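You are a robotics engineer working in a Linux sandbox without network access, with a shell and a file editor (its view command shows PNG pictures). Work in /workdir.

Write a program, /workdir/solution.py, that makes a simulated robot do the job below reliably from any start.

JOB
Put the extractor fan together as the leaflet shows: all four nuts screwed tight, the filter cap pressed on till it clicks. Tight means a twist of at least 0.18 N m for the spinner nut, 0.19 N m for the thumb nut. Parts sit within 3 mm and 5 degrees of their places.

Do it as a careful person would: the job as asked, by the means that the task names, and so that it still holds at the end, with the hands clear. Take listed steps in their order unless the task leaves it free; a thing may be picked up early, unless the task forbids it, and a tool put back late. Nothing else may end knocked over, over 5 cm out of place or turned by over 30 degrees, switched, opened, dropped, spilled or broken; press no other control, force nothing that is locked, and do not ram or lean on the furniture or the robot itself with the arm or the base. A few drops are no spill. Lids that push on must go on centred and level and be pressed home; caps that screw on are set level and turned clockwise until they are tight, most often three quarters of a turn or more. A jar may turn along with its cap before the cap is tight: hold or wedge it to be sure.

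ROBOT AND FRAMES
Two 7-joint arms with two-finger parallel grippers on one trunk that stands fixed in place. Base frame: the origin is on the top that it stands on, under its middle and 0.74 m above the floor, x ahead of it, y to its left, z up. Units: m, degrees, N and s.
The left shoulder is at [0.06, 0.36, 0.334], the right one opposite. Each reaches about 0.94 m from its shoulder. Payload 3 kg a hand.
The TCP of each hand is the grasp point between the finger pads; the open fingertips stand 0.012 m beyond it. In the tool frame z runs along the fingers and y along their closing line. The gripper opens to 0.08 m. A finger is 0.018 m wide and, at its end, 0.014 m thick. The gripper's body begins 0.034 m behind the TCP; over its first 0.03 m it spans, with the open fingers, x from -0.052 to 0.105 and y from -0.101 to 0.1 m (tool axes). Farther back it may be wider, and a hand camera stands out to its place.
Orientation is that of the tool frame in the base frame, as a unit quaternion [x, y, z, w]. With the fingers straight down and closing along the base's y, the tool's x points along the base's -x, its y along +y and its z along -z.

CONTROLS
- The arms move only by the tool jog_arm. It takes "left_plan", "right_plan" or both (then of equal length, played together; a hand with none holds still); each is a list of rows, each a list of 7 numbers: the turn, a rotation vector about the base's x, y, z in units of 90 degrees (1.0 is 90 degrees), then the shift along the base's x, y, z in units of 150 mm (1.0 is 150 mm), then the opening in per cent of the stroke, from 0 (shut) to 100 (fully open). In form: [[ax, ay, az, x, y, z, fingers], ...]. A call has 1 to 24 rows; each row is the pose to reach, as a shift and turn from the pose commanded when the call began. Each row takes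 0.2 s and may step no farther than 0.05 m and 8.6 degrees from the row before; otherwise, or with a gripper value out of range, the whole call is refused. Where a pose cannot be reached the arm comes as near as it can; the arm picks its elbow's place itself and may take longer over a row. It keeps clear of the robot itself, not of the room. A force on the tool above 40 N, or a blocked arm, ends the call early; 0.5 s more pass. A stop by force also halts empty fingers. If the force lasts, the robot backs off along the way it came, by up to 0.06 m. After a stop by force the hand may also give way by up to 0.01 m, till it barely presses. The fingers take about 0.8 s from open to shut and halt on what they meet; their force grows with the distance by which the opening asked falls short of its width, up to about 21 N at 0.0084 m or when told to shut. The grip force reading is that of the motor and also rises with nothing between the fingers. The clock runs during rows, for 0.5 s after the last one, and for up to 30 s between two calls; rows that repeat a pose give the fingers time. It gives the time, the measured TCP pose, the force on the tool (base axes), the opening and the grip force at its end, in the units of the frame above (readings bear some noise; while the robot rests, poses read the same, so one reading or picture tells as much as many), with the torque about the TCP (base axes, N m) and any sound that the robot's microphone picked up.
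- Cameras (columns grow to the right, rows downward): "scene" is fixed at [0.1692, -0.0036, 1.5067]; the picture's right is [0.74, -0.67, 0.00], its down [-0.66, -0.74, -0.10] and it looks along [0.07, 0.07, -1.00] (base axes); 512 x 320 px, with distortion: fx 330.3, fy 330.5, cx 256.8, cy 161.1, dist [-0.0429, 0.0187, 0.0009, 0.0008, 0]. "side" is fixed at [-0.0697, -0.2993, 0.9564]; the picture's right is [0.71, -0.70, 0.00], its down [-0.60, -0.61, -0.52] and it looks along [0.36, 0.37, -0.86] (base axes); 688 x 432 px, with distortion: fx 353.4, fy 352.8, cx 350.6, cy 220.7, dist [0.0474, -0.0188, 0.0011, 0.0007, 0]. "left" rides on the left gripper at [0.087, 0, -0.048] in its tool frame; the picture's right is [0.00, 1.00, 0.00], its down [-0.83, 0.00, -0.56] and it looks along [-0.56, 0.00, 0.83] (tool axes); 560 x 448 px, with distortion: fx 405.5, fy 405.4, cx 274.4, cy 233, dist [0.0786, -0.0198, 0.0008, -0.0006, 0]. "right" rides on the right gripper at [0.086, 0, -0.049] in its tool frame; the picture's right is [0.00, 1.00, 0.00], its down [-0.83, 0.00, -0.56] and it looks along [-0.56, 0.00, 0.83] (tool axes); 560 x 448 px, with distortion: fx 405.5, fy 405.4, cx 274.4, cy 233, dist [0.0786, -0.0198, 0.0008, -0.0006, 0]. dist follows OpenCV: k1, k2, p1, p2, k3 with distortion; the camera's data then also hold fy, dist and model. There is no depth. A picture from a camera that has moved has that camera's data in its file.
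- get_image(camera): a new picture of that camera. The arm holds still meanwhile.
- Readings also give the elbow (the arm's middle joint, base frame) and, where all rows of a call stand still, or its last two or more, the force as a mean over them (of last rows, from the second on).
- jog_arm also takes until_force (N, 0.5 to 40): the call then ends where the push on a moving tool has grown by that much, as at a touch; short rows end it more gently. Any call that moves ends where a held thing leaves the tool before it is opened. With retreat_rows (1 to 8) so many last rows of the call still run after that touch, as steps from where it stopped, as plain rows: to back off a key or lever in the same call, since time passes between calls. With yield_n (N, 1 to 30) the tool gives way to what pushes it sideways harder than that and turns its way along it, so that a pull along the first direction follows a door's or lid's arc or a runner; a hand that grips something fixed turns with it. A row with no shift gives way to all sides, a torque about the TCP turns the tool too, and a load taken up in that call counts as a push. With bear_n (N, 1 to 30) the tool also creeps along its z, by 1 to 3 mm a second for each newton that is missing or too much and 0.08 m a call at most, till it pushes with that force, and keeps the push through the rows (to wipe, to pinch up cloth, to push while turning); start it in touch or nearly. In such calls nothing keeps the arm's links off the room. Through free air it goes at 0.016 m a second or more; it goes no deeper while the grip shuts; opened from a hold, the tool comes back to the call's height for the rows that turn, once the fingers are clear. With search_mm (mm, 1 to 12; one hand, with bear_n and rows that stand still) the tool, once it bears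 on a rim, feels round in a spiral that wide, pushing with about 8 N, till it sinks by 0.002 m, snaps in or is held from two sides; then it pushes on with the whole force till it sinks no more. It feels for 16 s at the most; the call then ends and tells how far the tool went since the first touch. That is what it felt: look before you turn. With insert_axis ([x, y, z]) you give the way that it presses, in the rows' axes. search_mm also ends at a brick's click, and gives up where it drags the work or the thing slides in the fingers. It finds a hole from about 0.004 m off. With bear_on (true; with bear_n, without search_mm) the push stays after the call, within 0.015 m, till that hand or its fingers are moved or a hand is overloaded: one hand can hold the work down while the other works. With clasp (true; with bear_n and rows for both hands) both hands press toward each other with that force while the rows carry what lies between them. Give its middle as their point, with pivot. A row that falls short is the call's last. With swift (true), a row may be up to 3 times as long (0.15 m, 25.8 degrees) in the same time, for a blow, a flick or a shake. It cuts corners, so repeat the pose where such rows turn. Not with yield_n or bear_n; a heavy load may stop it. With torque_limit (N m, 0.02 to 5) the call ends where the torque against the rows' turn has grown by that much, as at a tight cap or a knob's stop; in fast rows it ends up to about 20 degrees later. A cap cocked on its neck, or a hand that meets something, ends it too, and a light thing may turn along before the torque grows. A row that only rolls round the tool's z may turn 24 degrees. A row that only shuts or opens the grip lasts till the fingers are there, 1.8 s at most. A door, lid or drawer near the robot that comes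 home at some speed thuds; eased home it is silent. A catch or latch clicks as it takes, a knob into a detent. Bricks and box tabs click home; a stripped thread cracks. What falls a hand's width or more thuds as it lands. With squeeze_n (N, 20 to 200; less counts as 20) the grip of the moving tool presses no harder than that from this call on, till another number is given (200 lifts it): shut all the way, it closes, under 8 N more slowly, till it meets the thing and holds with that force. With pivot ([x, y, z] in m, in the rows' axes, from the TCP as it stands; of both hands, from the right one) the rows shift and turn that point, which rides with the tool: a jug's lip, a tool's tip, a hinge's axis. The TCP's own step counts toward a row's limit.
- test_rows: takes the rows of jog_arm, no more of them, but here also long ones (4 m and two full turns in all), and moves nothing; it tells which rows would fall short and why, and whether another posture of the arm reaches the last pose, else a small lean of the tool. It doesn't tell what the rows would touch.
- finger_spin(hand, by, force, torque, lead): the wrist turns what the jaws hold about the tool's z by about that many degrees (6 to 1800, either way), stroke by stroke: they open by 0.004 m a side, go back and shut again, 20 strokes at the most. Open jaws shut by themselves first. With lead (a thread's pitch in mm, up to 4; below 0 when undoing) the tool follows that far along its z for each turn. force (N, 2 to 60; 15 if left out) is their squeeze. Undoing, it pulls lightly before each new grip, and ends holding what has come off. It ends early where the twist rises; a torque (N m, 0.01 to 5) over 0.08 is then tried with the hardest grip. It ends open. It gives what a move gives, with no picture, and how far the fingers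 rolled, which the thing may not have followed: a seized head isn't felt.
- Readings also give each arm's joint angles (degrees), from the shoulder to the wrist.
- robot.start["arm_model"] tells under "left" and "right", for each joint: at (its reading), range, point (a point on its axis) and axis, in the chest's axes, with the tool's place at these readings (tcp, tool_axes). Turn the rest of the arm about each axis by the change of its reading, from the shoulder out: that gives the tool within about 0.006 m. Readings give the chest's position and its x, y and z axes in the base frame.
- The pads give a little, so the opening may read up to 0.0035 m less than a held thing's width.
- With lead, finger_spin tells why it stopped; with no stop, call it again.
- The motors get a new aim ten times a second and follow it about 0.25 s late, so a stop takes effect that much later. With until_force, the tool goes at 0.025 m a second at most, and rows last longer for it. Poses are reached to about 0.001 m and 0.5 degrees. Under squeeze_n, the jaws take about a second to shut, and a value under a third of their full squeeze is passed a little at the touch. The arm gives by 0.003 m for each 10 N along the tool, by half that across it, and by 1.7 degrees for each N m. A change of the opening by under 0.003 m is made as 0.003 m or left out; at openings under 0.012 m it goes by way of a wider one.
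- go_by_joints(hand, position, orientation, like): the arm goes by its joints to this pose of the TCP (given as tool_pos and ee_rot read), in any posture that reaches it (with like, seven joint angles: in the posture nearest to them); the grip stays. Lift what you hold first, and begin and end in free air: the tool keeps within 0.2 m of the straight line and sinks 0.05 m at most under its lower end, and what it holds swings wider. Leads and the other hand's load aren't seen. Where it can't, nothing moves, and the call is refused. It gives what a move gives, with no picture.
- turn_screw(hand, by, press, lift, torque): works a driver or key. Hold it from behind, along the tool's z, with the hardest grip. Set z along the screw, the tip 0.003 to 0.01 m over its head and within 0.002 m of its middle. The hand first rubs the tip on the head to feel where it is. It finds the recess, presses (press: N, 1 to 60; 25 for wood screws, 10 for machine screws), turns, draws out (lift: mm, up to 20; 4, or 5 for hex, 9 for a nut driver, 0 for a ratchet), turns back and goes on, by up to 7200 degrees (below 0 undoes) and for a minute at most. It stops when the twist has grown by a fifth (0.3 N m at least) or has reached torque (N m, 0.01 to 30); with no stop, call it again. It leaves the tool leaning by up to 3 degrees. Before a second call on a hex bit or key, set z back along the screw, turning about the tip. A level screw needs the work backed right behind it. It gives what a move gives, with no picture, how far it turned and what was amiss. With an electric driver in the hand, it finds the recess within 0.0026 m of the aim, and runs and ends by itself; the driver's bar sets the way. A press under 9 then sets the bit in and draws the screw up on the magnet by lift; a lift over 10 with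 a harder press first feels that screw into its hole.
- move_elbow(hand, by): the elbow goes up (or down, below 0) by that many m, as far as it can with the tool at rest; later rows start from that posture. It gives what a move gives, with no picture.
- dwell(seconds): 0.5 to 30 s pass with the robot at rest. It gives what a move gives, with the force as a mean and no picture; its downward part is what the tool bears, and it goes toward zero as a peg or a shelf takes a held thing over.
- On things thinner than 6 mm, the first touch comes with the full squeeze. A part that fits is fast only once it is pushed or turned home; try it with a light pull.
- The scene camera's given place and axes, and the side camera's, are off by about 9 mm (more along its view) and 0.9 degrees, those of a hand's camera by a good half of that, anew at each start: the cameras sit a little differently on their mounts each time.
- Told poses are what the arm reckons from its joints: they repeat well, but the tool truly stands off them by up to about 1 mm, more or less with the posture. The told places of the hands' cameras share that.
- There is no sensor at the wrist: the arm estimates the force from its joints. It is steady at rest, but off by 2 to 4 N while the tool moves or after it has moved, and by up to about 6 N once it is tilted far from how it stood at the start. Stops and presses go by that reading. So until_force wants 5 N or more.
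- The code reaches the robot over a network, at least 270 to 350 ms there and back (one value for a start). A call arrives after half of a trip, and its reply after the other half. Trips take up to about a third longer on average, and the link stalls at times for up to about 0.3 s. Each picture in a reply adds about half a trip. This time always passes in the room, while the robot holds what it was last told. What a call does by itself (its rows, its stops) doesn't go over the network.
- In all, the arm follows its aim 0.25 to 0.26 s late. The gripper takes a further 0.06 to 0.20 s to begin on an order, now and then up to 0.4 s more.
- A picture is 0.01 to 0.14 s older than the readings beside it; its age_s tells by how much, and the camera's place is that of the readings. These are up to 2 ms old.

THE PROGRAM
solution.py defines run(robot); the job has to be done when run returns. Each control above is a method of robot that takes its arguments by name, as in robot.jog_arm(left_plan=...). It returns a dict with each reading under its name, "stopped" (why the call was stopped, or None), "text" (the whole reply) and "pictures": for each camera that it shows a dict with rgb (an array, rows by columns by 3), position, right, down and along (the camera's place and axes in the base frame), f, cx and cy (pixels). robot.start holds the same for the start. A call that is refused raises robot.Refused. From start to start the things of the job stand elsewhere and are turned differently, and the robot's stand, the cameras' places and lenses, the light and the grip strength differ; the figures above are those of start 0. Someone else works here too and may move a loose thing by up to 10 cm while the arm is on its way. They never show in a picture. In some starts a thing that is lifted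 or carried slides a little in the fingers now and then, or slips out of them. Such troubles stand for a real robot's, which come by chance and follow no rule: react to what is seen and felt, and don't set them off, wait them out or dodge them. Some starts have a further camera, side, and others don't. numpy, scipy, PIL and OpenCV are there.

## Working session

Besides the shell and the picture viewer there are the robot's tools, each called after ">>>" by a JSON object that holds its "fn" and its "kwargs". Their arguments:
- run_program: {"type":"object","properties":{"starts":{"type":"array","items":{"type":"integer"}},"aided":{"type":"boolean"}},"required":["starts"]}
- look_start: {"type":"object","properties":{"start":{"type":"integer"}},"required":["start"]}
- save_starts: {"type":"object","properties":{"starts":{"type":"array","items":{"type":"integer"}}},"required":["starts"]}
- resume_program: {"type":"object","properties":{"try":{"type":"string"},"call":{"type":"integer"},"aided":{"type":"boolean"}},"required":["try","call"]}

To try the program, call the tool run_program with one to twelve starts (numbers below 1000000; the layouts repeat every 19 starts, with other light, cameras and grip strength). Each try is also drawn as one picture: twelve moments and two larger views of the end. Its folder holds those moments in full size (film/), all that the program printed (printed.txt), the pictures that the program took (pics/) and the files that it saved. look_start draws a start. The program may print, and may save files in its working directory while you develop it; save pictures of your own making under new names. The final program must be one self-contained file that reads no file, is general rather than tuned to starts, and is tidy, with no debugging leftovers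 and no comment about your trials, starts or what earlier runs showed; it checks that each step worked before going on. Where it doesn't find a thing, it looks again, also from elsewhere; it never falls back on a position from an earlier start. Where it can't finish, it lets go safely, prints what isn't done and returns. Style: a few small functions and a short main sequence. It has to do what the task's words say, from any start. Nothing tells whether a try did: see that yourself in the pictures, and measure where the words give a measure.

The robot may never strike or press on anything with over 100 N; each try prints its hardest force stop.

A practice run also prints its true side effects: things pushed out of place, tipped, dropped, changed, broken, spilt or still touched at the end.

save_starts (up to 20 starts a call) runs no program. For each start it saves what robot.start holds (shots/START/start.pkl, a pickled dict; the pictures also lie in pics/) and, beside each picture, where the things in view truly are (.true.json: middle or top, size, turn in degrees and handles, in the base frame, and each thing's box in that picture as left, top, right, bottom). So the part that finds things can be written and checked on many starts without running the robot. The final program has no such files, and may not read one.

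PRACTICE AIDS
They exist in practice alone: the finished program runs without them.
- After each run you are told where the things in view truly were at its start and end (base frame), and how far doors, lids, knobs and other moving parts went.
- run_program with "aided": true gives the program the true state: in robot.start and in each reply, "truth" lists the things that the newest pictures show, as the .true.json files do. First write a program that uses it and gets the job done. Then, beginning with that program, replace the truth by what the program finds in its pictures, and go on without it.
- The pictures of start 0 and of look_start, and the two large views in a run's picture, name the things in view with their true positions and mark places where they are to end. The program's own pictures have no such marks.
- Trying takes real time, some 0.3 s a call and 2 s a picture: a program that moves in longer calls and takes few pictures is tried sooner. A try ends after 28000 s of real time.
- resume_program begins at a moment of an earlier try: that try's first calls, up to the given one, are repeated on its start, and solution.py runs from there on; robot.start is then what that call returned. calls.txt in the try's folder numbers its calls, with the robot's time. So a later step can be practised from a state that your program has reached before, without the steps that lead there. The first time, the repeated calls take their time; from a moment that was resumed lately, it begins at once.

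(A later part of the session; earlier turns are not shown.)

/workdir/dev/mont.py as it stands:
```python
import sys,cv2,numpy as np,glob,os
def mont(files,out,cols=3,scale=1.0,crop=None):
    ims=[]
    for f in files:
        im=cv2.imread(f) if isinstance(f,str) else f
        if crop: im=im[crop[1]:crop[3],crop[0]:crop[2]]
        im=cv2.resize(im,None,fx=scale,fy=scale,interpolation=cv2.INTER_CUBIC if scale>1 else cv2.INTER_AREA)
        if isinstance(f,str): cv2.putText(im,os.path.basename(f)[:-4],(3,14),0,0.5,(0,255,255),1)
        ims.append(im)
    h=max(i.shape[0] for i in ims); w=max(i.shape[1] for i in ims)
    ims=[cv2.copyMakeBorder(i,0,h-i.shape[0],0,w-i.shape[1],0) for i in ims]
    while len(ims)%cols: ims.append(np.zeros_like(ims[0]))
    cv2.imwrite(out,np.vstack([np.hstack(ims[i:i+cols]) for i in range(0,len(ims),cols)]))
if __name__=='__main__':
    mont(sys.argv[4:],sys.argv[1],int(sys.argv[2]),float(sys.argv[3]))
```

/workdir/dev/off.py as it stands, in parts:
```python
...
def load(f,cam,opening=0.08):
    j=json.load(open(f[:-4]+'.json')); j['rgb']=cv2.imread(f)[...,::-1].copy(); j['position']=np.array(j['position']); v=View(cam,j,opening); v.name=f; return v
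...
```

```bash
cd /workdir; python3 - <<'E'
import pickle,numpy as np,glob
s=pickle.load(open('shots/5/start.pkl','rb')); print(s.keys()); m=s['arm_model']['left']; print(type(m), m if isinstance(m,list) else {k:(v if k!='joints' else v[:2]) for k,v in m.items()}); print({k:(v if k!='rgb' else v.shape) for k,v in s['pictures']['left'].items()})
for f in sorted(glob.glob('shots/*/start.pkl')):
    s=pickle.load(open(f,'rb')); print(f.split('/')[1],s['left_tool_pos'],s['right_tool_pos'],s['left_ee_rot'],s['right_ee_rot'],round(s['pictures']['left']['f']),end=' | ')
E
python3 dev/mont.py tmp/m.png 2 1.3 runs/014_start0/film/*.png 2>/dev/null; ls runs/014_start0/film
```

```text
dict_keys(['stopped', 'text', 't', 'left_tool_pos', 'left_ee_rot', 'left_ft_force', 'left_moment', 'left_opening', 'left_finger_force', 'left_joint angles', 'left_elbow', 'right_tool_pos', 'right_ee_rot', 'right_ft_force', 'right_moment', 'right_opening', 'right_finger_force', 'right_joint angles', 'right_elbow', 'chest position', 'chest axes', 'pictures', 'arm_model'])
<class 'dict'> {'at': [-18.29, -27.61, 2.25, 155.07, 1.31, 52.52, -17.14], 'range': [[-164.0, 164.0], [-99.0, 99.0], [-164.0, 164.0], [6.0, 174.0], [-164.0, 164.0], [-33.0, 179.0], [-209.0, 119.0]], 'point': [[0.06, 0.36, 0.0], [0.06, 0.36, 0.0], [-0.0791, 0.314, 0.28], [-0.0087, 0.3339, 0.3183], [0.3311, 0.4365, 0.1501], [0.3311, 0.4365, 0.1501], [0.4153, 0.4623, 0.0432]], 'axis': [[0.0, 0.0, -1.0], [-0.3139, 0.9495, 0.0], [0.44, 0.1455, -0.8861], [-0.2807, 0.9596, 0.0182], [-0.7586, -0.2334, 0.6083], [-0.294, 0.9558, 0.0001], [-0.0002, -0.0001, 1.0]], 'slides': [False, False, False, False, False, False, False], 'tcp': [0.4153, 0.4624, -0.0568], 'tool_axes': [[-1.0, 0.0007, -0.0002], [0.0007, 1.0, 0.0001], [0.0002, 0.0001, -1.0]]}
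{'position': array([0.3292, 0.4623, 0.3258]), 'right': array([ 1.4e-03,  1.0e+00, -2.0e-04]), 'down': array([ 0.8265, -0.0011,  0.563 ]), 'along': array([ 0.563 , -0.001 , -0.8265]), 'f': 405.5, 'cx': 274.4, 'cy': 233.0, 'fy': 405.4, 'dist': array([ 0.0786, -0.0198,  0.0008, -0.0006,  0.    ]), 'model': 'radial', 'age_s': 0.041, 'rgb': (448, 560, 3)}
0 [0.525, 0.449, 0.314] [0.642, -0.0759, 0.2977] [0.0, 1.0, 0.0, 0.0] [0.0, 1.0, 0.0, 0.0] 406 | 10 [0.3929, 0.5375, 0.2689] [0.5576, 0.0458, 0.3205] [0.001, 1.0, 0.0, 0.0] [0.001, 1.0, 0.0, 0.0] 406 | 11 [0.3445, 0.4714, 0.2846] [0.4848, 0.0242, 0.2916] [0.001, 1.0, 0.003, 0.0] [0.001, 1.0, 0.001, 0.0] 406 | 12 [0.298, 0.4291, 0.3534] [0.6362, 0.0246, 0.2603] [-0.001, 1.0, 0.0, 0.0] [0.001, 1.0, 0.0, 0.0] 406 | 13 [0.5369, 0.4066, 0.2586] [0.5835, -0.0167, 0.2585] [0.0, 1.0, 0.0, -0.001] [0.0, 1.0, 0.0, 0.0] 406 | 14 [0.5756, 0.3463, 0.2671] [0.6366, -0.2039, 0.3249] [0.001, 1.0, 0.0, 0.001] [0.0, 1.0, 0.0, 0.0] 406 | 15 [0.4312, 0.4805, 0.3406] [0.694, -0.3598, 0.2399] [0.0, 1.0, 0.0, 0.0] [0.0, 1.0, 0.001, -0.001] 406 | 16 [0.4356, 0.501, 0.327] [0.5985, 0.0182, 0.3002] [0.0, 1.0, 0.0, 0.0] [0.0, 1.0, 0.0, 0.0] 406 | 17 [0.4125, 0.53, 0.2732] [0.5506, 0.1006, 0.334] [0.0, 1.0, 0.0, 0.0] [0.0, 1.0, 0.0, 0.0] 406 | 18 [0.4086, 0.5138, 0.3627] [0.6942, -0.3602, 0.2405] [0.001, 1.0, 0.001, 0.0] [0.0, 1.0, 0.0, 0.0] 406 | 2 [0.4816, 0.4684, 0.2697] [0.5844, -0.1154, 0.3363] [0.0, 1.0, 0.0, 0.0] [0.0, 1.0, 0.0, 0.0] 406 | 3 [0.527, 0.2627, 0.3175] [0.6747, -0.1384, 0.3164] [0.0, 1.0, 0.0, 0.0] [0.0, 1.0, 0.001, 0.001] 406 | 4 [0.4081, 0.5242, 0.3636] [0.5231, 0.0871, 0.2715] [0.001, 1.0, 0.002, 0.001] [0.0, 1.0, 0.001, 0.0] 406 | 5 [0.4154, 0.4621, 0.2772] [0.5914, 0.0763, 0.3513] [0.001, 1.0, 0.0, 0.0] [0.0, 1.0, 0.0, 0.0] 406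 | 6 [0.4692, 0.4806, 0.3464] [0.6506, -0.0073, 0.3247] [0.001, 1.0, 0.0, 0.0] [0.0, 1.0, 0.0, 0.0] 406 | 7 [0.4659, 0.2232, 0.294] [0.4895, -0.1983, 0.2554] [0.0, 1.0, 0.0, 0.0] [0.0, 1.0, 0.0, 0.0] 406 | 8 [0.4484, 0.4998, 0.3176] [0.569, 0.0391, 0.3011] [0.001, 1.0, -0.001, 0.0] [0.0, 1.0, 0.0, 0.0] 406 | 9 [0.4288, 0.5467, 0.3521] [0.5278, 0.0451, 0.349] [0.0, 1.0, 0.0, 0.001] [0.0, 1.0, 0.0, 0.0] 406 | 00_346s.png
01_365s.png
02_406s.png
03_431s.png
04_464s.png
05_515s.png
06_543s.png
07_602s.png
08_635s.png
09_669s.png
10_747s.png
11_767s.png
```

```bash
cd /workdir && ls . src dev runs && cat src/a_head.py src/b_see.py src/c_find.py
```

```text
.:
dev
pics
runs
shots
solution.py
src
start0
tmp

dev:
base.py
base2.py
e1.py
e10.py
e11.py
e12.py
e2.py
e3.py
e4.py
e5.py
e6.py
e7.py
e8.py
e9.py
geo.py
k.py
kin.py
lay.py
meas.py
mont.py
off.py
pr.sh
t1.py
t2.py
t3.py
t4.py

runs:
002_start0
003_start0
004_start0
005_start0
006_start0
007_start0
008_start0
009_start0
010_start0
011_start0
012_start0
012_start11
012_start2
012_start3
012_start7
012_start8
013_start0
014_start0
015_start0
016_start19
016_start21
016_start22
016_start23
016_start24
016_start25
016_start26
016_start27
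016_start28

src:
a_head.py
b_see.py
c_find.py
"""Puts the extractor fan together as its leaflet shows, with two arms and their hand cameras."""
from collections import namedtuple

import cv2
import numpy as np
from scipy import ndimage
from scipy.optimize import least_squares
from scipy.spatial.transform import Rotation

# A part is a set of upright tubes: (distance from its axis, inner radius, outer radius, bottom, top).
# A tube off the axis stands there three times, 120 degrees apart. `edged` tubes have edges to
# measure by and `bulk` tubes only take up room. The fingers take it at height `grip`, `width` apart.
Kind = namedtuple("Kind", "count edged bulk grip width")
STUD_RING = 0.088
KINDS = {
    "housing": Kind(1, [(0, .078, .0975, 0, .0455), (0, 0, .027, .005, .029), (0, 0, .003, .036, .073),
                        (STUD_RING, 0, .003, .046, .083)], [], .064, .006),
    "impeller": Kind(1, [(0, .0035, .020, .012, .026)], [(0, .021, .070, 0, .016)], .028, .040),
    "spinner nut": Kind(1, [(0, 0, .0135, 0, .014)], [], .018, .027),
    "sleeve": Kind(3, [(0, .004, .009, 0, .020)], [], .020, .017),
    "grille": Kind(1, [(0, .074, .0795, 0, .004), (0, 0, .020, .004, .030), (STUD_RING, .004, .0105, 0, .005)],
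                   [], .024, .040),
    "thumb nut": Kind(3, [(0, .0033, .0126, 0, .016)], [], .016, .025),
    "filter": Kind(1, [(0, .0655, .069, 0, .005), (0, .0205, .025, .005, .017)], [(0, .026, .065, 0, .004)],
                   .020, .049),
    "cap": Kind(1, [(0, 0, .025, 0, .015)], [], .015, .049),
}

CELL = 0.002
TABLE = np.moveaxis(np.mgrid[0:0.74:CELL, -0.70:0.96:CELL], 0, -1)


# ---------------------------------------------------------------- parts and pictures

def polar(radius, angle):
    return np.stack([radius * np.cos(angle), radius * np.sin(angle)], -1)


def lift(xy, z):
    xy = np.asarray(xy)
    return np.concatenate([xy[..., :2], np.broadcast_to(z, xy.shape[:-1])[..., None]], -1)


def spread(tubes):
    """Rows of (x, y, inner radius, outer radius, bottom, top) for a part's tubes."""
    return [(*polar(ring, angle), *rest) for ring, *rest in tubes
            for angle in np.radians([0, 120, 240] if ring else [0])]


class Thing:
    """A part and its pose: x, y, z of the middle of its foot, tilt about x and y, turn about z."""

    def __init__(self, name, pose):
        self.name, self.kind = name, KINDS[name]
        self.pose = np.r_[pose, np.zeros(6 - len(pose))]
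        self.edged, self.bulk = spread(self.kind.edged), spread(self.kind.bulk)
        self.radius = max(np.hypot(x, y) + outer for x, y, _, outer, _, _ in self.edged + self.bulk)

    @property
    def xy(self):
        return self.pose[:2]

    @property
    def rotation(self):
        return Rotation.from_rotvec([*self.pose[3:5], 0]) * Rotation.from_rotvec([0, 0, self.pose[5]])

    def to_base(self, points):
        return self.rotation.apply(points) + self.pose[:3]

    def from_base(self, points):
        return self.rotation.inv().apply(points - self.pose[:3])

    def edges(self, eye):
        """Points and tangents, in the part's frame, of its rims and of its outline as seen from eye."""
        eye = self.from_base(eye)
        points, tangents = [], []
        for x, y, inner, outer, bottom, top in self.edged:
            step = np.linalg.norm(eye - [x, y, top]) / 120
            for radius, z in [(outer, top), (outer, bottom), (inner, top)][:3 if inner else 2]:
                angle = np.linspace(0, 2 * np.pi, int(np.clip(2 * np.pi * radius / step, 12, 150)), endpoint=False)
                points.append(lift([x, y] + polar(radius, angle), z))
                tangents.append(lift(polar(1, angle + np.pi / 2), 0))
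            distance = np.hypot(eye[0] - x, eye[1] - y)
            if distance > outer:
                z = np.arange(bottom + step, top - step / 2, step / 2)
                for side in (-1, 1):
                    angle = np.arctan2(eye[1] - y, eye[0] - x) + side * np.arccos(outer / distance)
                    points.append(lift([x, y] + polar(outer, angle + 0 * z), z))
                    tangents.append(np.tile([0, 0, 1], (len(z), 1)))
        return np.vstack(points), np.vstack(tangents)

    def hides(self, points, eye):
        """Which of these points (base frame) lie behind this part."""
        points, eye = self.from_base(points), self.from_base(eye)
        hidden = np.zeros(len(points), bool)
        for x, y, inner, outer, bottom, top in self.edged + self.bulk:
            heights = np.linspace(bottom, top, 2 + int(1.5 * (top - bottom) / (outer - inner)))
            share = (heights[:, None] - points[:, 2]) / (eye[2] - points[:, 2])
            rho = np.linalg.norm(points[:, :2] + share[..., None] * (eye - points)[:, :2] - [x, y], axis=-1)
            hidden |= ((share > 0.002) & (rho < outer - 0.0002) & (rho > inner + 0.0002 - (inner == 0))).any(0)
        return hidden


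class View:
    """One picture of a hand camera."""

    def __init__(self, camera, shot, opening):
        self.camera, self.shot = camera, shot
        self.told = Rotation.from_matrix(np.transpose([shot["right"], shot["down"], shot["along"]]))
        self.tcp = shot["position"] + self.told.apply(camera.tcp)
        self.tool = self.told * camera.tool
        rgb = np.asarray(shot["rgb"], np.float32)
        self.image = cv2.GaussianBlur(np.sqrt(rgb), (0, 0), 0.7)
        logs = np.log(cv2.GaussianBlur(rgb, (0, 0), 1.0) + 8)
        self.tint, self.light = logs[..., 2] - logs[..., 0], logs.mean(-1)
        self.clear = np.zeros(rgb.shape[:2], np.uint8)
        self.clear[3:-3, 3:-3] = 1
        for side in (-1, 1):
            finger = [(x, side * (opening / 2 + y), z) for x in (-.012, .012)
                      for y, z in ((-.001, .014), (.017, .014), (-.001, -.02), (.035, -.02))]
            outline = cv2.convexHull(self.project(self.tcp + self.tool.apply(finger)).astype(np.int32))
            cv2.fillConvexPoly(self.clear, outline, 0)

    @property
    def eye(self):
        return self.shot["position"] + self.told.apply(self.camera.error[:3])

    def project(self, points):
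        axes = (self.told * Rotation.from_rotvec(self.camera.error[3:])).as_matrix()
        local = (points - self.eye) @ axes
        x, y = np.moveaxis(np.clip(local[..., :2] / np.maximum(local[..., 2:], 1e-3), -1.3, 1.3), -1, 0)
        (k1, k2, p1, p2, _), r2, shot = self.shot["dist"], x * x + y * y, self.shot
        gain = 1 + k1 * r2 + k2 * r2 * r2
        return np.stack([(x * gain + 2 * p1 * x * y + p2 * (r2 + 2 * x * x)) * shot["f"] + shot["cx"],
                         (y * gain + 2 * p2 * x * y + p1 * (r2 + 2 * y * y)) * shot["fy"] + shot["cy"]], -1)

    @staticmethod
    def sample(image, pixels):
        return cv2.remap(image, pixels.astype(np.float32), None, cv2.INTER_LINEAR, borderMode=cv2.BORDER_REPLICATE)

    def from_above(self, z):
        """Tint against the wood, brightness and visibility of the level at height z, cell by cell."""
        pixels = self.project(lift(TABLE, z))
        return (self.sample(self.tint, pixels) - self.camera.wood, self.sample(self.light, pixels),
                self.sample(self.clear, pixels).astype(np.float32))

    def match(self, thing, reach, blockers=()):
        """For the thing's visible edge points: the points, their normals in the picture, and the
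        offset and strength of the edge that the picture shows within reach pixels."""
        local, tangents = thing.edges(self.eye)
        points = thing.to_base(local)
        pixels = self.project(points)
        along = self.project(thing.to_base(local + tangents * 1e-3)) - pixels
        keep = (self.sample(self.clear, pixels[None])[0] > 0) & (np.linalg.norm(along, axis=1) > 0.15)
        for other in (thing, *blockers):
            keep &= ~other.hides(points, self.eye)
        if not keep.any():
            return local[:0], pixels[:0], np.zeros(0), np.zeros(0)
        along = along[keep] / np.linalg.norm(along[keep], axis=1, keepdims=True)
        normals, steps = along[:, ::-1] * [1, -1], np.arange(-reach - 1, reach + 1.1, 0.5)
        line = pixels[keep, None] + steps[:, None] * normals[:, None]
        profile = sum(self.sample(self.image, line + k * along[:, None]) for k in (-1.5, 0, 1.5)) / 3
        slope = np.linalg.norm(profile[:, 2:] - profile[:, :-2], axis=2)
        left, mid, right, steps = slope[:, :-2], slope[:, 1:-1], slope[:, 2:], steps[2:-2]
        score = np.sqrt(mid) * (mid >= left) * (mid > right) * np.exp(-(steps / reach) ** 2)
        best = np.arange(len(mid)), score.argmax(1)
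        offset = steps[best[1]] + (left - right)[best] / 4 / np.minimum((left + right - 2 * mid)[best], -1e-6)
        strength = np.clip((mid[best] - 0.2) / 0.6, 0, 1) * (score[best] > 0)
        return local[keep], normals, np.clip(offset, -reach, reach), strength


def support(thing, views, blockers=(), reach=1.5):
    """How much of the thing's outline the pictures show where its pose puts it, from 0 to 1."""
    found = [view.match(thing, reach, blockers)[2:] for view in views]
    offset, strength = map(np.concatenate, zip(*found))
    return (strength * np.exp(-(offset / (0.7 * reach)) ** 2)).sum() / (len(offset) + 5)


def refine(thing, views, slack, blockers=(), reach=6):
    """Moves the thing's pose onto its edges in the pictures; slack is the play of each of its six numbers."""
    prior, slack = thing.pose.copy(), np.maximum(slack, 1e-7)
    for reach in (reach, reach, (reach + 1) // 2 + 0.5, 2, 1.5):
        pose, rows = thing.pose.copy(), []
        for view in views:
            local, normals, offset, strength = view.match(thing, reach, blockers)
            shifted = []
            for nudge in np.eye(7, 6, -1) * 1e-4:
                thing.pose = pose + nudge
                shifted.append((view.project(thing.to_base(local)) * normals).sum(1))
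            thing.pose = pose
            rows.append(np.column_stack([*((s - shifted[0]) / 1e-4 for s in shifted[1:]), offset, strength]))
        rows, change = np.vstack(rows), np.zeros(6)
        slopes, offset, strength = rows[:, :6], rows[:, 6], rows[:, 7]
        for scale in (reach, reach / 2, reach / 3, reach / 4):
            weighted = slopes.T * strength / (1 + ((offset - slopes @ change) / scale) ** 2)
            change = np.linalg.solve(weighted @ slopes + np.diag(slack ** -2.0),
                                     weighted @ offset + (prior - pose) / slack ** 2)
        thing.pose = pose + change
    return support(thing, views, blockers)


# ---------------------------------------------------------------- finding parts

def band(image, inner, outer):
    """The mean of a table map over a ring round each cell."""
    size = int(outer / CELL) + 2
    rho = np.hypot(*np.mgrid[-size:size + 1, -size:size + 1]) * CELL
    ring = np.clip(np.minimum(outer - rho, rho - inner + (inner == 0)) / CELL + 0.5, 0, 1)
    return cv2.filter2D(image, -1, (ring / ring.sum()).astype(np.float32))


def likeness(view, name):
    """A table map of how much each place looks like the middle of such a part."""
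    _, inner, outer, _, top = KINDS[name].edged[0]
    tint, light, clear = view.from_above(top)
    grey = np.clip(tint / 0.3 - 0.3, 0, 1)

    def mean(image, near, far):
        return band(image * clear, near, far) / np.maximum(band(clear, near, far), 0.01)

    if name == "impeller":
        blue = np.clip(tint / 0.3 - 2.7, 0, 1)
        tests = [mean(blue, 0, .02), (mean(blue, .055, .068) - mean(blue, .072, .085)) / 0.45,
                 0.6 + mean(light, .007, .012) - mean(light, 0, .003)]
    elif name == "housing":
        tests = [mean(grey, .080, .096) - 0.7 * mean(grey, .100, .112), 2 - 2 * mean(grey, .058, .074)]
    elif name == "grille":
        tests = [mean(grey, 0, .010), (mean(grey, .074, .079) - mean(grey, .082, .088)) / 0.65,
                 2 - 2 * np.abs(mean(grey, .03, .072) - 0.4) / 0.6]
    elif name == "filter":
        tests = [mean(grey, .030, .068) - mean(grey, .071, .082), 2 - 2 * mean(grey, 0, .012)]
    else:
        face = mean(light, .005, outer - .002)
        hole, dark = face - mean(light, 0, .002), mean(light, outer + .008, outer + .016) - face
        tests = [mean(grey, outer / 2, outer - .001) - mean(grey, outer + .002, outer + .008)]
        tests += {"thumb nut": [hole / 0.3, 2 - dark / 0.6], "sleeve": [dark / 0.7],
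                  "spinner nut": [1.6 - np.abs(hole) / 0.2, 3 - dark / 0.4],
                  "cap": [1.6 - np.abs(hole) / 0.2, 1.5 - dark / 0.3]}[name]
    seen = band(clear, 0, outer + .006) > (0.6 if outer > 0.05 else 0.9)
    return tests[0] * np.clip(tests[1:], 0, 1).prod(0) * seen


def sightings(view, name, least=0.4):
    """The parts of this kind that the picture seems to show on the table, each with its score."""
    score = likeness(view, name)
    peaks = np.argwhere((score > least) & (score == ndimage.maximum_filter(score, 15)))
    found = []
    for cell in sorted(map(tuple, peaks), key=lambda cell: -score[cell])[:8]:
        thing = Thing(name, TABLE[cell])
        found.append((score[cell], refine(thing, [view], [.004, .004, 0, 0, 0, 0]), thing))
    return found
```

```bash
cd /workdir && cat dev/base2.py dev/e12.py dev/off.py dev/t3.py dev/geo.py dev/lay.py dev/kin.py
```

```text
import numpy as np
from scipy.spatial.transform import Rotation as R
np.set_printoptions(precision=4,suppress=True,linewidth=160)
SH={'left':np.array([0.06,0.36,0.334]),'right':np.array([0.06,-0.36,0.334])}
def tool(yaw,pitch=0): return R.from_euler('z',yaw,degrees=True)*R.from_quat([1,0,0,0])*R.from_euler('y',pitch,degrees=True)
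class Arm:
    def __init__(s,robot,side):
        s.r=robot; s.side=side; s.read(robot.start); s.cp,s.cR=s.p,s.R; s.open=s.rep[side+'_opening']/0.08*100; s.mid=45 if side=='right' else -45
    def read(s,rep):
        s.rep=rep; s.p=np.array(rep[s.side+'_tool_pos']); s.R=R.from_quat(rep[s.side+'_ee_rot']); s.q=np.array(rep[s.side+'_joint angles'])
    def show(s,tag):
        r=s.rep; print(s.side[0],tag,'t',r['t'],'p',s.p,'err',((s.p-s.cp)*1000).round(1),np.degrees((s.R*s.cR.inv()).as_rotvec()).round(1),'q',s.q.round(),'F',r[s.side+'_ft_force'],'M',r[s.side+'_moment'],'w',r[s.side+'_opening'],r[s.side+'_finger_force'],[l[:90] for l in r['text'].split('\n') if not l.startswith(('left','right','chest','t:','stops so'))] or '')
    def cyl(s,p,Rm):
        d=p-SH[s.side]; az=np.degrees(np.arctan2(d[1],d[0])); m=Rm.as_matrix(); yaw=np.degrees(np.arctan2(m[1,0],m[0,0]))
        return np.array([np.hypot(d[0],d[1]),az,p[2],(yaw-180-az-s.mid+180)%360-180+s.mid,np.degrees(np.arcsin(m[2,0]))])
    def pose(s,c):
        a=np.radians(c[1]); return np.array([SH[s.side][0]+c[0]*np.cos(a),SH[s.side][1]+c[0]*np.sin(a),c[2]]),tool(c[3]+180+c[1],c[4])
    def play(s,poses,tag='',**kw):
        for i in range(0,len(poses),24):
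            ch=poses[i:i+24]
            rows=[[*((x[1]*s.cR.inv()).as_rotvec()/(np.pi/2)),*((x[0]-s.cp)/0.15),x[2] if len(x)>2 else s.open] for x in ch]
            s.read(s.r.jog_arm(**{s.side+'_plan':[list(map(float,r)) for r in rows]},**kw))
            s.cp,s.cR=ch[-1][:2]; s.open=rows[-1][6]
            if s.rep['stopped'] or 'bear_n' in kw:
                s.show(tag); s.cp,s.cR=s.p,s.R
                if s.rep['stopped']: return False
            else: s.show(tag)
        return True
    def go(s,p,roll=None,pitch=None,step=0.04,**kw):
        a=s.cyl(s.cp,s.cR); b=s.cyl(np.array(p,float),s.cR); b[3]=a[3] if roll is None else roll; b[4]=a[4] if pitch is None else pitch
        d=b-a; n=int(np.ceil(max(1e-6,np.linalg.norm([d[0],np.radians(d[1])*max(a[0],b[0]),d[2]])/step,np.hypot(d[1]+d[3],d[4])/8)))
        return s.play([s.pose(a+d*i/n) for i in range(1,n+1)],f'go{np.round(p,3)}',**kw)
    def grip(s,w,**kw): s.play([(s.cp,s.cR,w/0.08*100)],'grip',**kw)
    def still(s,n=2,**kw): s.play([(s.cp,s.cR)]*n,f'still{kw}',**kw)
    def pic(s): return s.r.get_image(camera=s.side)
    def roll(s,to,dz=0,step=23.5,pre=None,post=None,**kw):
        a=s.cyl(s.cp,s.cR); d=to-a[3]; n=int(np.ceil(abs(d)/step)); w=s.open if pre is None else pre/0.0008
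        P=[(*s.pose(a+np.array([0,0,dz,d,0])*i/n),w) for i in range(0 if pre is not None else 1,n+1)]
        if post is not None: P.append((*P[-1][:2],post/0.0008))
        return s.play(P,f'roll{to:.0f}',**kw)
def truth(robot,name,cam="right"):
    r=robot.get_image(camera=cam)
    out=[t for t in r['truth'] if t['name']==name]
    print('truth',name,[(t['centre'],t['yaw'],t['tilt']) for t in out],[(t['centre'],t['yaw']) for t in r['truth'] if t['name']=='fan housing']); return out
def run(robot):
    Arm.show=lambda s,t: print(s.side,t,s.rep['stopped']) if s.rep['stopped'] or np.linalg.norm(s.p-s.cp)>0.003 else None
    L=Arm(robot,'left'); A=Arm(robot,'right'); seen={}
    def at(a,r,az,z): return [0.06+r*np.cos(np.radians(az)),SH[a.side][1]+r*np.sin(np.radians(az)),z]
    def pic(a):
        for t in a.pic()['truth']: seen[t['name'],tuple(t['centre'])]=t
    A.go([*A.p[:2],0.42]); L.go([*L.p[:2],0.42])
    A.go(at(A,0.36,-5,0.48),0,34); pic(A)
    for r,az,z,p in ((0.48,15,0.42,25),(0.50,-22,0.42,25),(0.38,-35,0.45,34),(0.34,22,0.48,34)): L.go(at(L,r,az,z),0,p); pic(L)
    for r,az,z,p in ((0.48,15,0.42,25),(0.52,42,0.42,25),(0.42,55,0.45,34)): A.go(at(A,r,az,z),0,p); pic(A)
    P=np.array([t['centre'][:2] for t in seen.values() if t['name'] in ('impeller','thumb nut','spinner nut','rubber sleeve')])
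    G=np.mgrid[0.26:0.431:0.01,-0.08:0.101:0.01].reshape(2,-1).T; d=np.linalg.norm(G[:,None]-P,axis=2)
    g=G[np.exp(-((d-0.06)/0.04)**2).sum(1).argmax()]
    for a,park in ((A,(0.36,-5,0.48)),(L,(0.34,22,0.48))):
        a.go([*g,0.25],a.mid-135,0); a.go([*g,0.135])
        for k in range(6): a.roll(a.mid-135+54*k+1e-3); pic(a)
        a.go([*g,0.25],0); a.go(at(a,*park),0,34)
    pic(L); pic(A)
    import json; json.dump(list(seen.values()),open('seen.json','w'))
import sys,json,glob,os,pickle
sys.path.insert(0,'/workdir/dev')
for f in sorted(glob.glob('/workdir/src/*.py')): exec(compile(open(f).read(),f,'exec'))
from mont import mont
from lay import things as _th
np.set_printoptions(precision=4,suppress=True,linewidth=170)
NAME={'fan housing':'housing','impeller':'impeller','rubber sleeve':'sleeve','fan grille':'grille','grease filter':'filter','spinner nut':'spinner nut','thumb nut':'thumb nut','filter cap':'cap'}
def true_things(start):
    os.chdir('/workdir'); out=[]
    for t in _th(start%19):
        if t['name'] in NAME:
            n=NAME[t['name']]; c=np.array(t['centre'][:2]); a=np.radians(t['yaw']+90)
            if n=='grille': c=c-polar(0.0095,a)
            out.append(Thing(n,[*c,0,0,0,a]))
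    return out
class Cam:
    def __init__(s):
        A=Rotation.from_matrix(np.array([[0,1,0],[-.829,0,-.559],[-.559,0,.829]]).T); s.tool=A.inv(); s.tcp=A.inv().apply([-0.087,0,0.048]); s.error=np.zeros(6); s.wood=-0.55
def load(f,cam,opening=0.08):
    j=json.load(open(f[:-4]+'.json')); j['rgb']=cv2.imread(f)[...,::-1].copy(); j['position']=np.array(j['position']); v=View(cam,j,opening); v.name=f; return v
def views_of(d,cams=None):
    cams=cams or {'left':Cam(),'right':Cam()}
    return [load(f,cams[f[:-4].split('_')[-1]]) for f in sorted(glob.glob(d+'/pics/*.png')) if '/000_' not in f and f[:-4].split('_')[-1] in cams],cams
def draw(v,things,s=1,blockers=(),crop=None):
    im=cv2.resize(np.ascontiguousarray(v.shot['rgb'][...,::-1]),None,fx=s,fy=s,interpolation=cv2.INTER_CUBIC)
    for t in things:
        l,n,o,w=v.match(t,1.5,blockers)
        if len(l):
            for u,k,oo in zip(v.project(t.to_base(l)),w,o): cv2.circle(im,tuple(int(q) for q in np.round(((u+.5)*s-.5)*16)),10 if s<3 else 20,(0,255,0) if k>.3 and abs(oo)<1 else (0,0,255),-1,cv2.LINE_AA,4)
    if crop:
        t=things[0]; u=v.project(t.to_base([0,0,t.edged[0][5]*.7]))*s; h=crop*s//2
        im=cv2.getRectSubPix(im,(2*h,2*h),(float(round(u[0]))+.5,float(round(u[1]))+.5))
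    return im
exec(open('/workdir/dev/off.py').read())
def calibrate(cam, views, marks):
    for reach in (0.02,0.003,0.002):
        seen=[]
        for v in views:
            for name in {m.name for m in marks}:
                for score,sup,t in sightings(v,name,0.6):
                    k=min(range(len(marks)),key=lambda k:np.linalg.norm(marks[k].xy-t.xy))
                    if marks[k].name==name and np.linalg.norm(marks[k].xy-t.xy)<reach and sup>0.4:
                        z=t.edged[0][5]; seen.append((v,k,z,v.project(lift(t.xy,z))))
        def res(x):
            cam.error=x[:6]; P=x[6:].reshape(-1,2)
            return np.r_[np.concatenate([v.project(lift(P[k],z))-u for v,k,z,u in seen]),x[:6]/0.03,(P-P0).ravel()/0.03]
        P0=np.array([m.xy for m in marks]); r=least_squares(res,np.r_[cam.error,P0.ravel()],loss='soft_l1',f_scale=0.5,x_scale=1e-3)
        cam.error=r.x[:6]
        for m,p in zip(marks,r.x[6:].reshape(-1,2)): m.pose[:2]=p
        if reach==0.003: break
    e=np.abs(r.fun[:2*len(seen)]).reshape(-1,2); low=np.array([v.tcp[2]<0.2 for v,*_ in seen])
    return f'n {low.sum()} {(~low).sum()} med {np.median(e[low]):.2f} {np.median(e[~low]):.2f} max {e[low].max():.1f}'
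def tcp_ray(cam):
    "where the points 0.01 and 0.1 under the TCP really are, in told tool axes (mm): effect of the correction"
    out=[]
    for h in (0.01,0.1):
        p=cam.tcp+cam.tool.apply([0,0,h]); q=Rotation.from_rotvec(cam.error[3:]).inv().apply(p-cam.error[:3]); out.append(cam.tool.inv().apply(q-p)*1000)
    return np.concatenate(out).round(2)
if __name__=='__main__':
  out={}
  for d in sorted(glob.glob('runs/016_*')):
    st=int(d.split('start')[1]); V,cams=views_of(d); V=V[:20]
    for side,c in cams.items():
        W=[v for v in V if v.camera is c]; c.wood=np.median([np.percentile(v.tint[:320],35) for v in W[:4]])
        marks=[t for t in true_things(st) if t.name in ('thumb nut','sleeve','spinner nut','impeller')]
        s=calibrate(c,W,marks); tr=[t for t in true_things(st) if t.name in ('thumb nut','sleeve','spinner nut','impeller')]
        e=np.array([m.xy-t.xy for m,t in zip(marks,tr)])*1000
        print(st,side[0],(c.error[:3]*1000).round(1),np.degrees(c.error[3:]).round(2),s,tcp_ray(c),'vs truth',np.abs(e).max(0).round(1)); out[st,side]=(c.error.copy(),c.wood); full=tcp_ray(c)
        if st<23:
          for sub in (W[:2]+W[4::2],W[2:4]+W[5::2]):
            c.error=np.zeros(6); calibrate(c,sub,[t for t in true_things(st) if t.name in ('thumb nut','sleeve','spinner nut','impeller')]); print('      half',tcp_ray(c)-full)
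  pickle.dump(out,open('tmp/cal.pkl','wb'))
exec(open('/workdir/dev/off.py').read())
def fitgeo(name,cases,edged,free,slack=[.003,.003,0,0,0,0],iters=4):
    "cases: (views, pose, blockers); free: list of (tube, field)"
    edged=[list(t) for t in edged]
    def mk(p,e):
        t=Thing(name,p); t.edged=spread(e); return t
    poses=[c[1].copy() for c in cases]
    for it in range(iters):
        for k,(vs,_,bl) in enumerate(cases):
            t=mk(poses[k],edged); refine(t,vs,slack,bl,reach=3); poses[k]=t.pose
        for (i,j) in free:
            d=np.linspace(-1,1,7)*(0.0015 if it==0 else 0.0005); sc=[]
            for x in d:
                e=[list(t) for t in edged]; e[i][j]+=x; sc.append(np.mean([support(mk(p,e),c[0],c[2],reach=2) for p,c in zip(poses,cases)]))
            k=int(np.argmax(sc)); x=d[k]
            if 0<k<6: x+=(sc[k-1]-sc[k+1])/2/(sc[k-1]+sc[k+1]-2*sc[k])*(d[1]-d[0])
            edged[i][j]+=x
        print(name,round(max(sc),3),np.round(edged,4).tolist())
    return edged,poses
if __name__=='__main__':
    cal=pickle.load(open('tmp/cal.pkl','rb')); C={}
    for d in sorted(glob.glob('runs/016_*')):
        st=int(d.split('start')[1]); V,cams=views_of(d); V=V[8:20]
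        for side,c in cams.items():
            c.error,c.wood=cal[st,side]
            for t in true_things(st):
                for v in V:
                    u=v.project(t.to_base([0,0,.01]))
                    if v.camera is c and 60<u[0]<500 and 50<u[1]<300: 
                        q=Thing(t.name,t.pose); refine(q,[v],[.003,.003,0,0,0,0],reach=8); C.setdefault(t.name,[]).append(([v],q.pose,()))
    print({k:len(v) for k,v in C.items()})
    fitgeo('thumb nut',C['thumb nut'][::4],[(0,.003,.0125,.005,.016)],[(0,1),(0,2),(0,3)])
    fitgeo('sleeve',C['sleeve'][::2],[(0,.0035,.009,0,.02)],[(0,1),(0,2),(0,3)])
    fitgeo('spinner nut',C['spinner nut'],[(0,0,.0135,0,.014),(0,0,.009,.018,.02)],[(0,2),(0,3),(0,4),(1,2),(1,4)])
import json,glob,cv2,numpy as np
def things(s):
    out={}
    for f in glob.glob(f'shots/{s}/pics/*.true.json'):
        for t in json.load(open(f))['things']:
            out[(t['name'],tuple(t['centre']))]=t
    return list(out.values())
if __name__=='__main__':
  ims=[]
  for s in [0]+list(range(2,19)):
    S=330; im=np.full((int(0.85*S),int(1.7*S),3),255,np.uint8)
    P=lambda x,y:(int((0.9-y)*S),int((0.75-x)*S))
    for b in (0.36,-0.36): cv2.circle(im,P(0.06,b),int(0.08*S),(120,120,120),-1); cv2.circle(im,P(0.06,b),int(0.3*S),(200,200,200),1); cv2.circle(im,P(0.06,b),int(0.76*S),(200,200,200),1)
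    cv2.circle(im,P(0,0),int(.05*S),(90,90,90),-1)
    for t in things(s):
        c={'fan housing':(0,0,0),'impeller':(255,0,0),'rubber sleeve':(0,0,0),'fan grille':(0,160,0),'grease filter':(100,100,100),'spinner nut':(200,0,200),'thumb nut':(0,0,255),'filter cap':(0,180,220)}.get(t['name'])
        if c: cv2.circle(im,P(*t['centre'][:2]),max(2,int(min(t['size'][:2])/2*S)),c,2)
        else:
            a=np.radians(t['yaw']); R=np.array([[np.cos(a),-np.sin(a)],[np.sin(a),np.cos(a)]])
            q=np.array([[1,1],[1,-1],[-1,-1],[-1,1]])*np.array(t['size'][:2])/2@R.T+t['centre'][:2]
            cv2.polylines(im,[np.array([P(*k) for k in q])],True,(180,140,60),1)
    cv2.putText(im,str(s),(5,20),0,0.7,(0,0,0),2); cv2.rectangle(im,(0,0),(im.shape[1]-1,im.shape[0]-1),0); ims.append(im)
  cv2.imwrite('tmp/lay.png',np.vstack([np.hstack(ims[i:i+3]) for i in range(0,18,3)]))
  print(sorted({t['name'] for t in things(0)}))
  for t in things(0): print(t)
import numpy as np
from scipy.spatial.transform import Rotation as R
np.set_printoptions(precision=4,suppress=True,linewidth=160)
def rot(axis, a):
    a = np.asarray(a, float); c, s = np.cos(a), np.sin(a)
    m = np.zeros(a.shape + (3, 3)); i, j = (axis + 1) % 3, (axis + 2) % 3
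    m[..., axis, axis] = 1; m[..., i, i] = c; m[..., j, j] = c; m[..., i, j] = -s; m[..., j, i] = s
    return m
UP=np.array([0.0825,0,0.316]); FORE=np.array([-0.0825,0,0.384]); HAND=np.array([-0.088,0,0.207])
LO=np.radians([-164,-99,-164,6,-164,-33,-209]); HI=np.radians([164,99,164,174,164,179,119])
SH={'left':np.array([0.06,0.36,0.334]),'right':np.array([0.06,-0.36,0.334])}
SG={'left':np.array([-1,1,-1,1,-1,1,-1]),'right':np.ones(7)}
def down(yaw):
    "yaw: direction (deg) from the TCP in which the camera lies"
    return rot(2,np.radians(yaw))@np.diag([1.,-1,-1])
def fk(side,q):
    q=np.radians(q)*SG[side]
    R2=rot(2,q[...,0])@rot(1,q[...,1]);R3=R2@rot(2,q[...,2]); R4=R3@rot(1,q[...,3]); R5=R4@rot(2,q[...,4]);R6=R5@rot(1,q[...,5])
    E=SH[side]+R3@UP; W=E+R4@FORE
    return E,W,W+R6@HAND,R6@rot(2,q[...,6]),R3,R5,R6
def ik(side,p,Rm,step=3):
    q7=np.radians(np.arange(-209,119.1,step))*SG[side][6]
    R6=Rm@rot(2,-q7); v=p-R6@HAND-SH[side]
    a,b=np.linalg.norm(UP),np.linalg.norm(FORE)
    c=((v**2).sum(1)-a*a-b*b)/(2*a*b)
    with np.errstate(invalid='ignore'):
        q4=np.arccos(c)+np.arctan2(UP[0],UP[2])-np.arctan2(FORE[0],FORE[2])
        v4=rot(1,-q4)@UP+FORE; v6=np.einsum('nji,nj->ni',R6,v)
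        s5=np.arcsin(-v6[:,1]/v4[:,0])
    out=[]
    for q5 in (s5,np.pi-s5):
        q6=np.arctan2(np.cos(q5)*v4[:,0],v4[:,2])-np.arctan2(v6[:,0],v6[:,2])
        R3=R6@rot(1,-q6)@rot(2,-q5)@rot(1,-q4)
        for s in (1,-1):
            q1=np.arctan2(s*R3[:,1,2],s*R3[:,0,2]); q2=s*np.arccos(np.clip(R3[:,2,2],-1,1)); q3=np.arctan2(s*R3[:,2,1],-s*R3[:,2,0])
            q=np.stack([q1,q2,q3,q4,q5,q6],1); q=(q+np.pi)%(2*np.pi)-np.pi
            out.append(np.c_[q,q7]*SG[side])
    q=np.vstack(out); q=q[((q>=LO)&(q<=HI)).all(1)]
    return np.degrees(q)
if __name__=='__main__':
    for q,side in (([-11.0, -11.5, 0.2, 134.4, 0.1, 57.1, -10.9],'left'),([22.0, 18.9, 4.5, 98.3, -1.7, 62.9, 27.1],'right'),([-40.6, -87.8, 65.7, 173.8, 65.8, 90.3, -35.1],'left')):
        E,W,p,Rm=fk(side,np.array(q))[:4]; print(E,p,Rm.ravel()); Q=ik(side,p,Rm); print(len(Q),Q[np.argmin(np.abs(Q-q).sum(1))], np.abs(fk(side,Q)[2]-p).max())
    for z in (0.02,0.1,0.2):
      for r in (0.15,0.18,0.2,0.22,0.25,0.28,0.3,0.35,0.45,0.7,0.75,0.78,0.8):
        best=None
        for yaw in range(0,360,30):
            Q=ik('right',np.array([0.06+r,-0.36,z]),down(yaw),2)
            if len(Q):
                m=np.minimum(Q-np.degrees(LO),np.degrees(HI)-Q).min(1); i=m.argmax()
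                if best is None or m[i]>best[0]: best=(m[i].round(1),yaw,Q[i].round(),fk('right',Q[i])[0]-[0.06,-0.36,0],fk('right',Q[i])[1]-[0.06,-0.36,0])
        print(z,r,*(best or ['-']))
```

```bash
cd /workdir && ls runs/016_start21/pics | head -40; ls runs/003_start0/pics | head -60; cat dev/mont.py; python3 dev/mont.py tmp/a.png 4 0.7 $(ls runs/016_start21/pics/*.png | grep -v /000_ | head -8)
```

```text
000_left.json
000_left.png
000_right.json
000_right.png
000_scene.json
000_scene.png
000_side.json
000_side.png
005_right.json
005_right.png
007_left.json
007_left.png
010_left.json
010_left.png
012_left.json
012_left.png
015_left.json
015_left.png
017_right.json
017_right.png
020_right.json
020_right.png
022_right.json
022_right.png
027_right.json
027_right.png
029_right.json
029_right.png
032_right.json
032_right.png
034_right.json
034_right.png
037_right.json
037_right.png
039_right.json
039_right.png
048_left.json
048_left.png
051_left.json
051_left.png
000_left.json
000_left.png
000_right.json
000_right.png
000_scene.json
000_scene.png
000_side.json
000_side.png
005_right.json
005_right.png
007_right.json
007_right.png
009_right.json
009_right.png
010_right.json
010_right.png
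013_right.json
013_right.png
016_right.json
016_right.png
019_right.json
019_right.png
021_right.json
021_right.png
024_right.json
024_right.png
026_right.json
026_right.png
029_right.json
029_right.png
033_right.json
033_right.png
036_right.json
036_right.png
039_left.json
039_left.png
042_left.json
042_left.png
046_left.json
046_left.png
048_left.json
048_left.png
052_left.json
052_left.png
055_left.json
055_left.png
import sys,cv2,numpy as np,glob,os
def mont(files,out,cols=3,scale=1.0,crop=None):
    ims=[]
    for f in files:
        im=cv2.imread(f) if isinstance(f,str) else f
        if crop: im=im[crop[1]:crop[3],crop[0]:crop[2]]
        im=cv2.resize(im,None,fx=scale,fy=scale,interpolation=cv2.INTER_CUBIC if scale>1 else cv2.INTER_AREA)
        if isinstance(f,str): cv2.putText(im,os.path.basename(f)[:-4],(3,14),0,0.5,(0,255,255),1)
        ims.append(im)
    h=max(i.shape[0] for i in ims); w=max(i.shape[1] for i in ims)
    ims=[cv2.copyMakeBorder(i,0,h-i.shape[0],0,w-i.shape[1],0) for i in ims]
    while len(ims)%cols: ims.append(np.zeros_like(ims[0]))
    cv2.imwrite(out,np.vstack([np.hstack(ims[i:i+cols]) for i in range(0,len(ims),cols)]))
if __name__=='__main__':
    mont(sys.argv[4:],sys.argv[1],int(sys.argv[2]),float(sys.argv[3]))
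```

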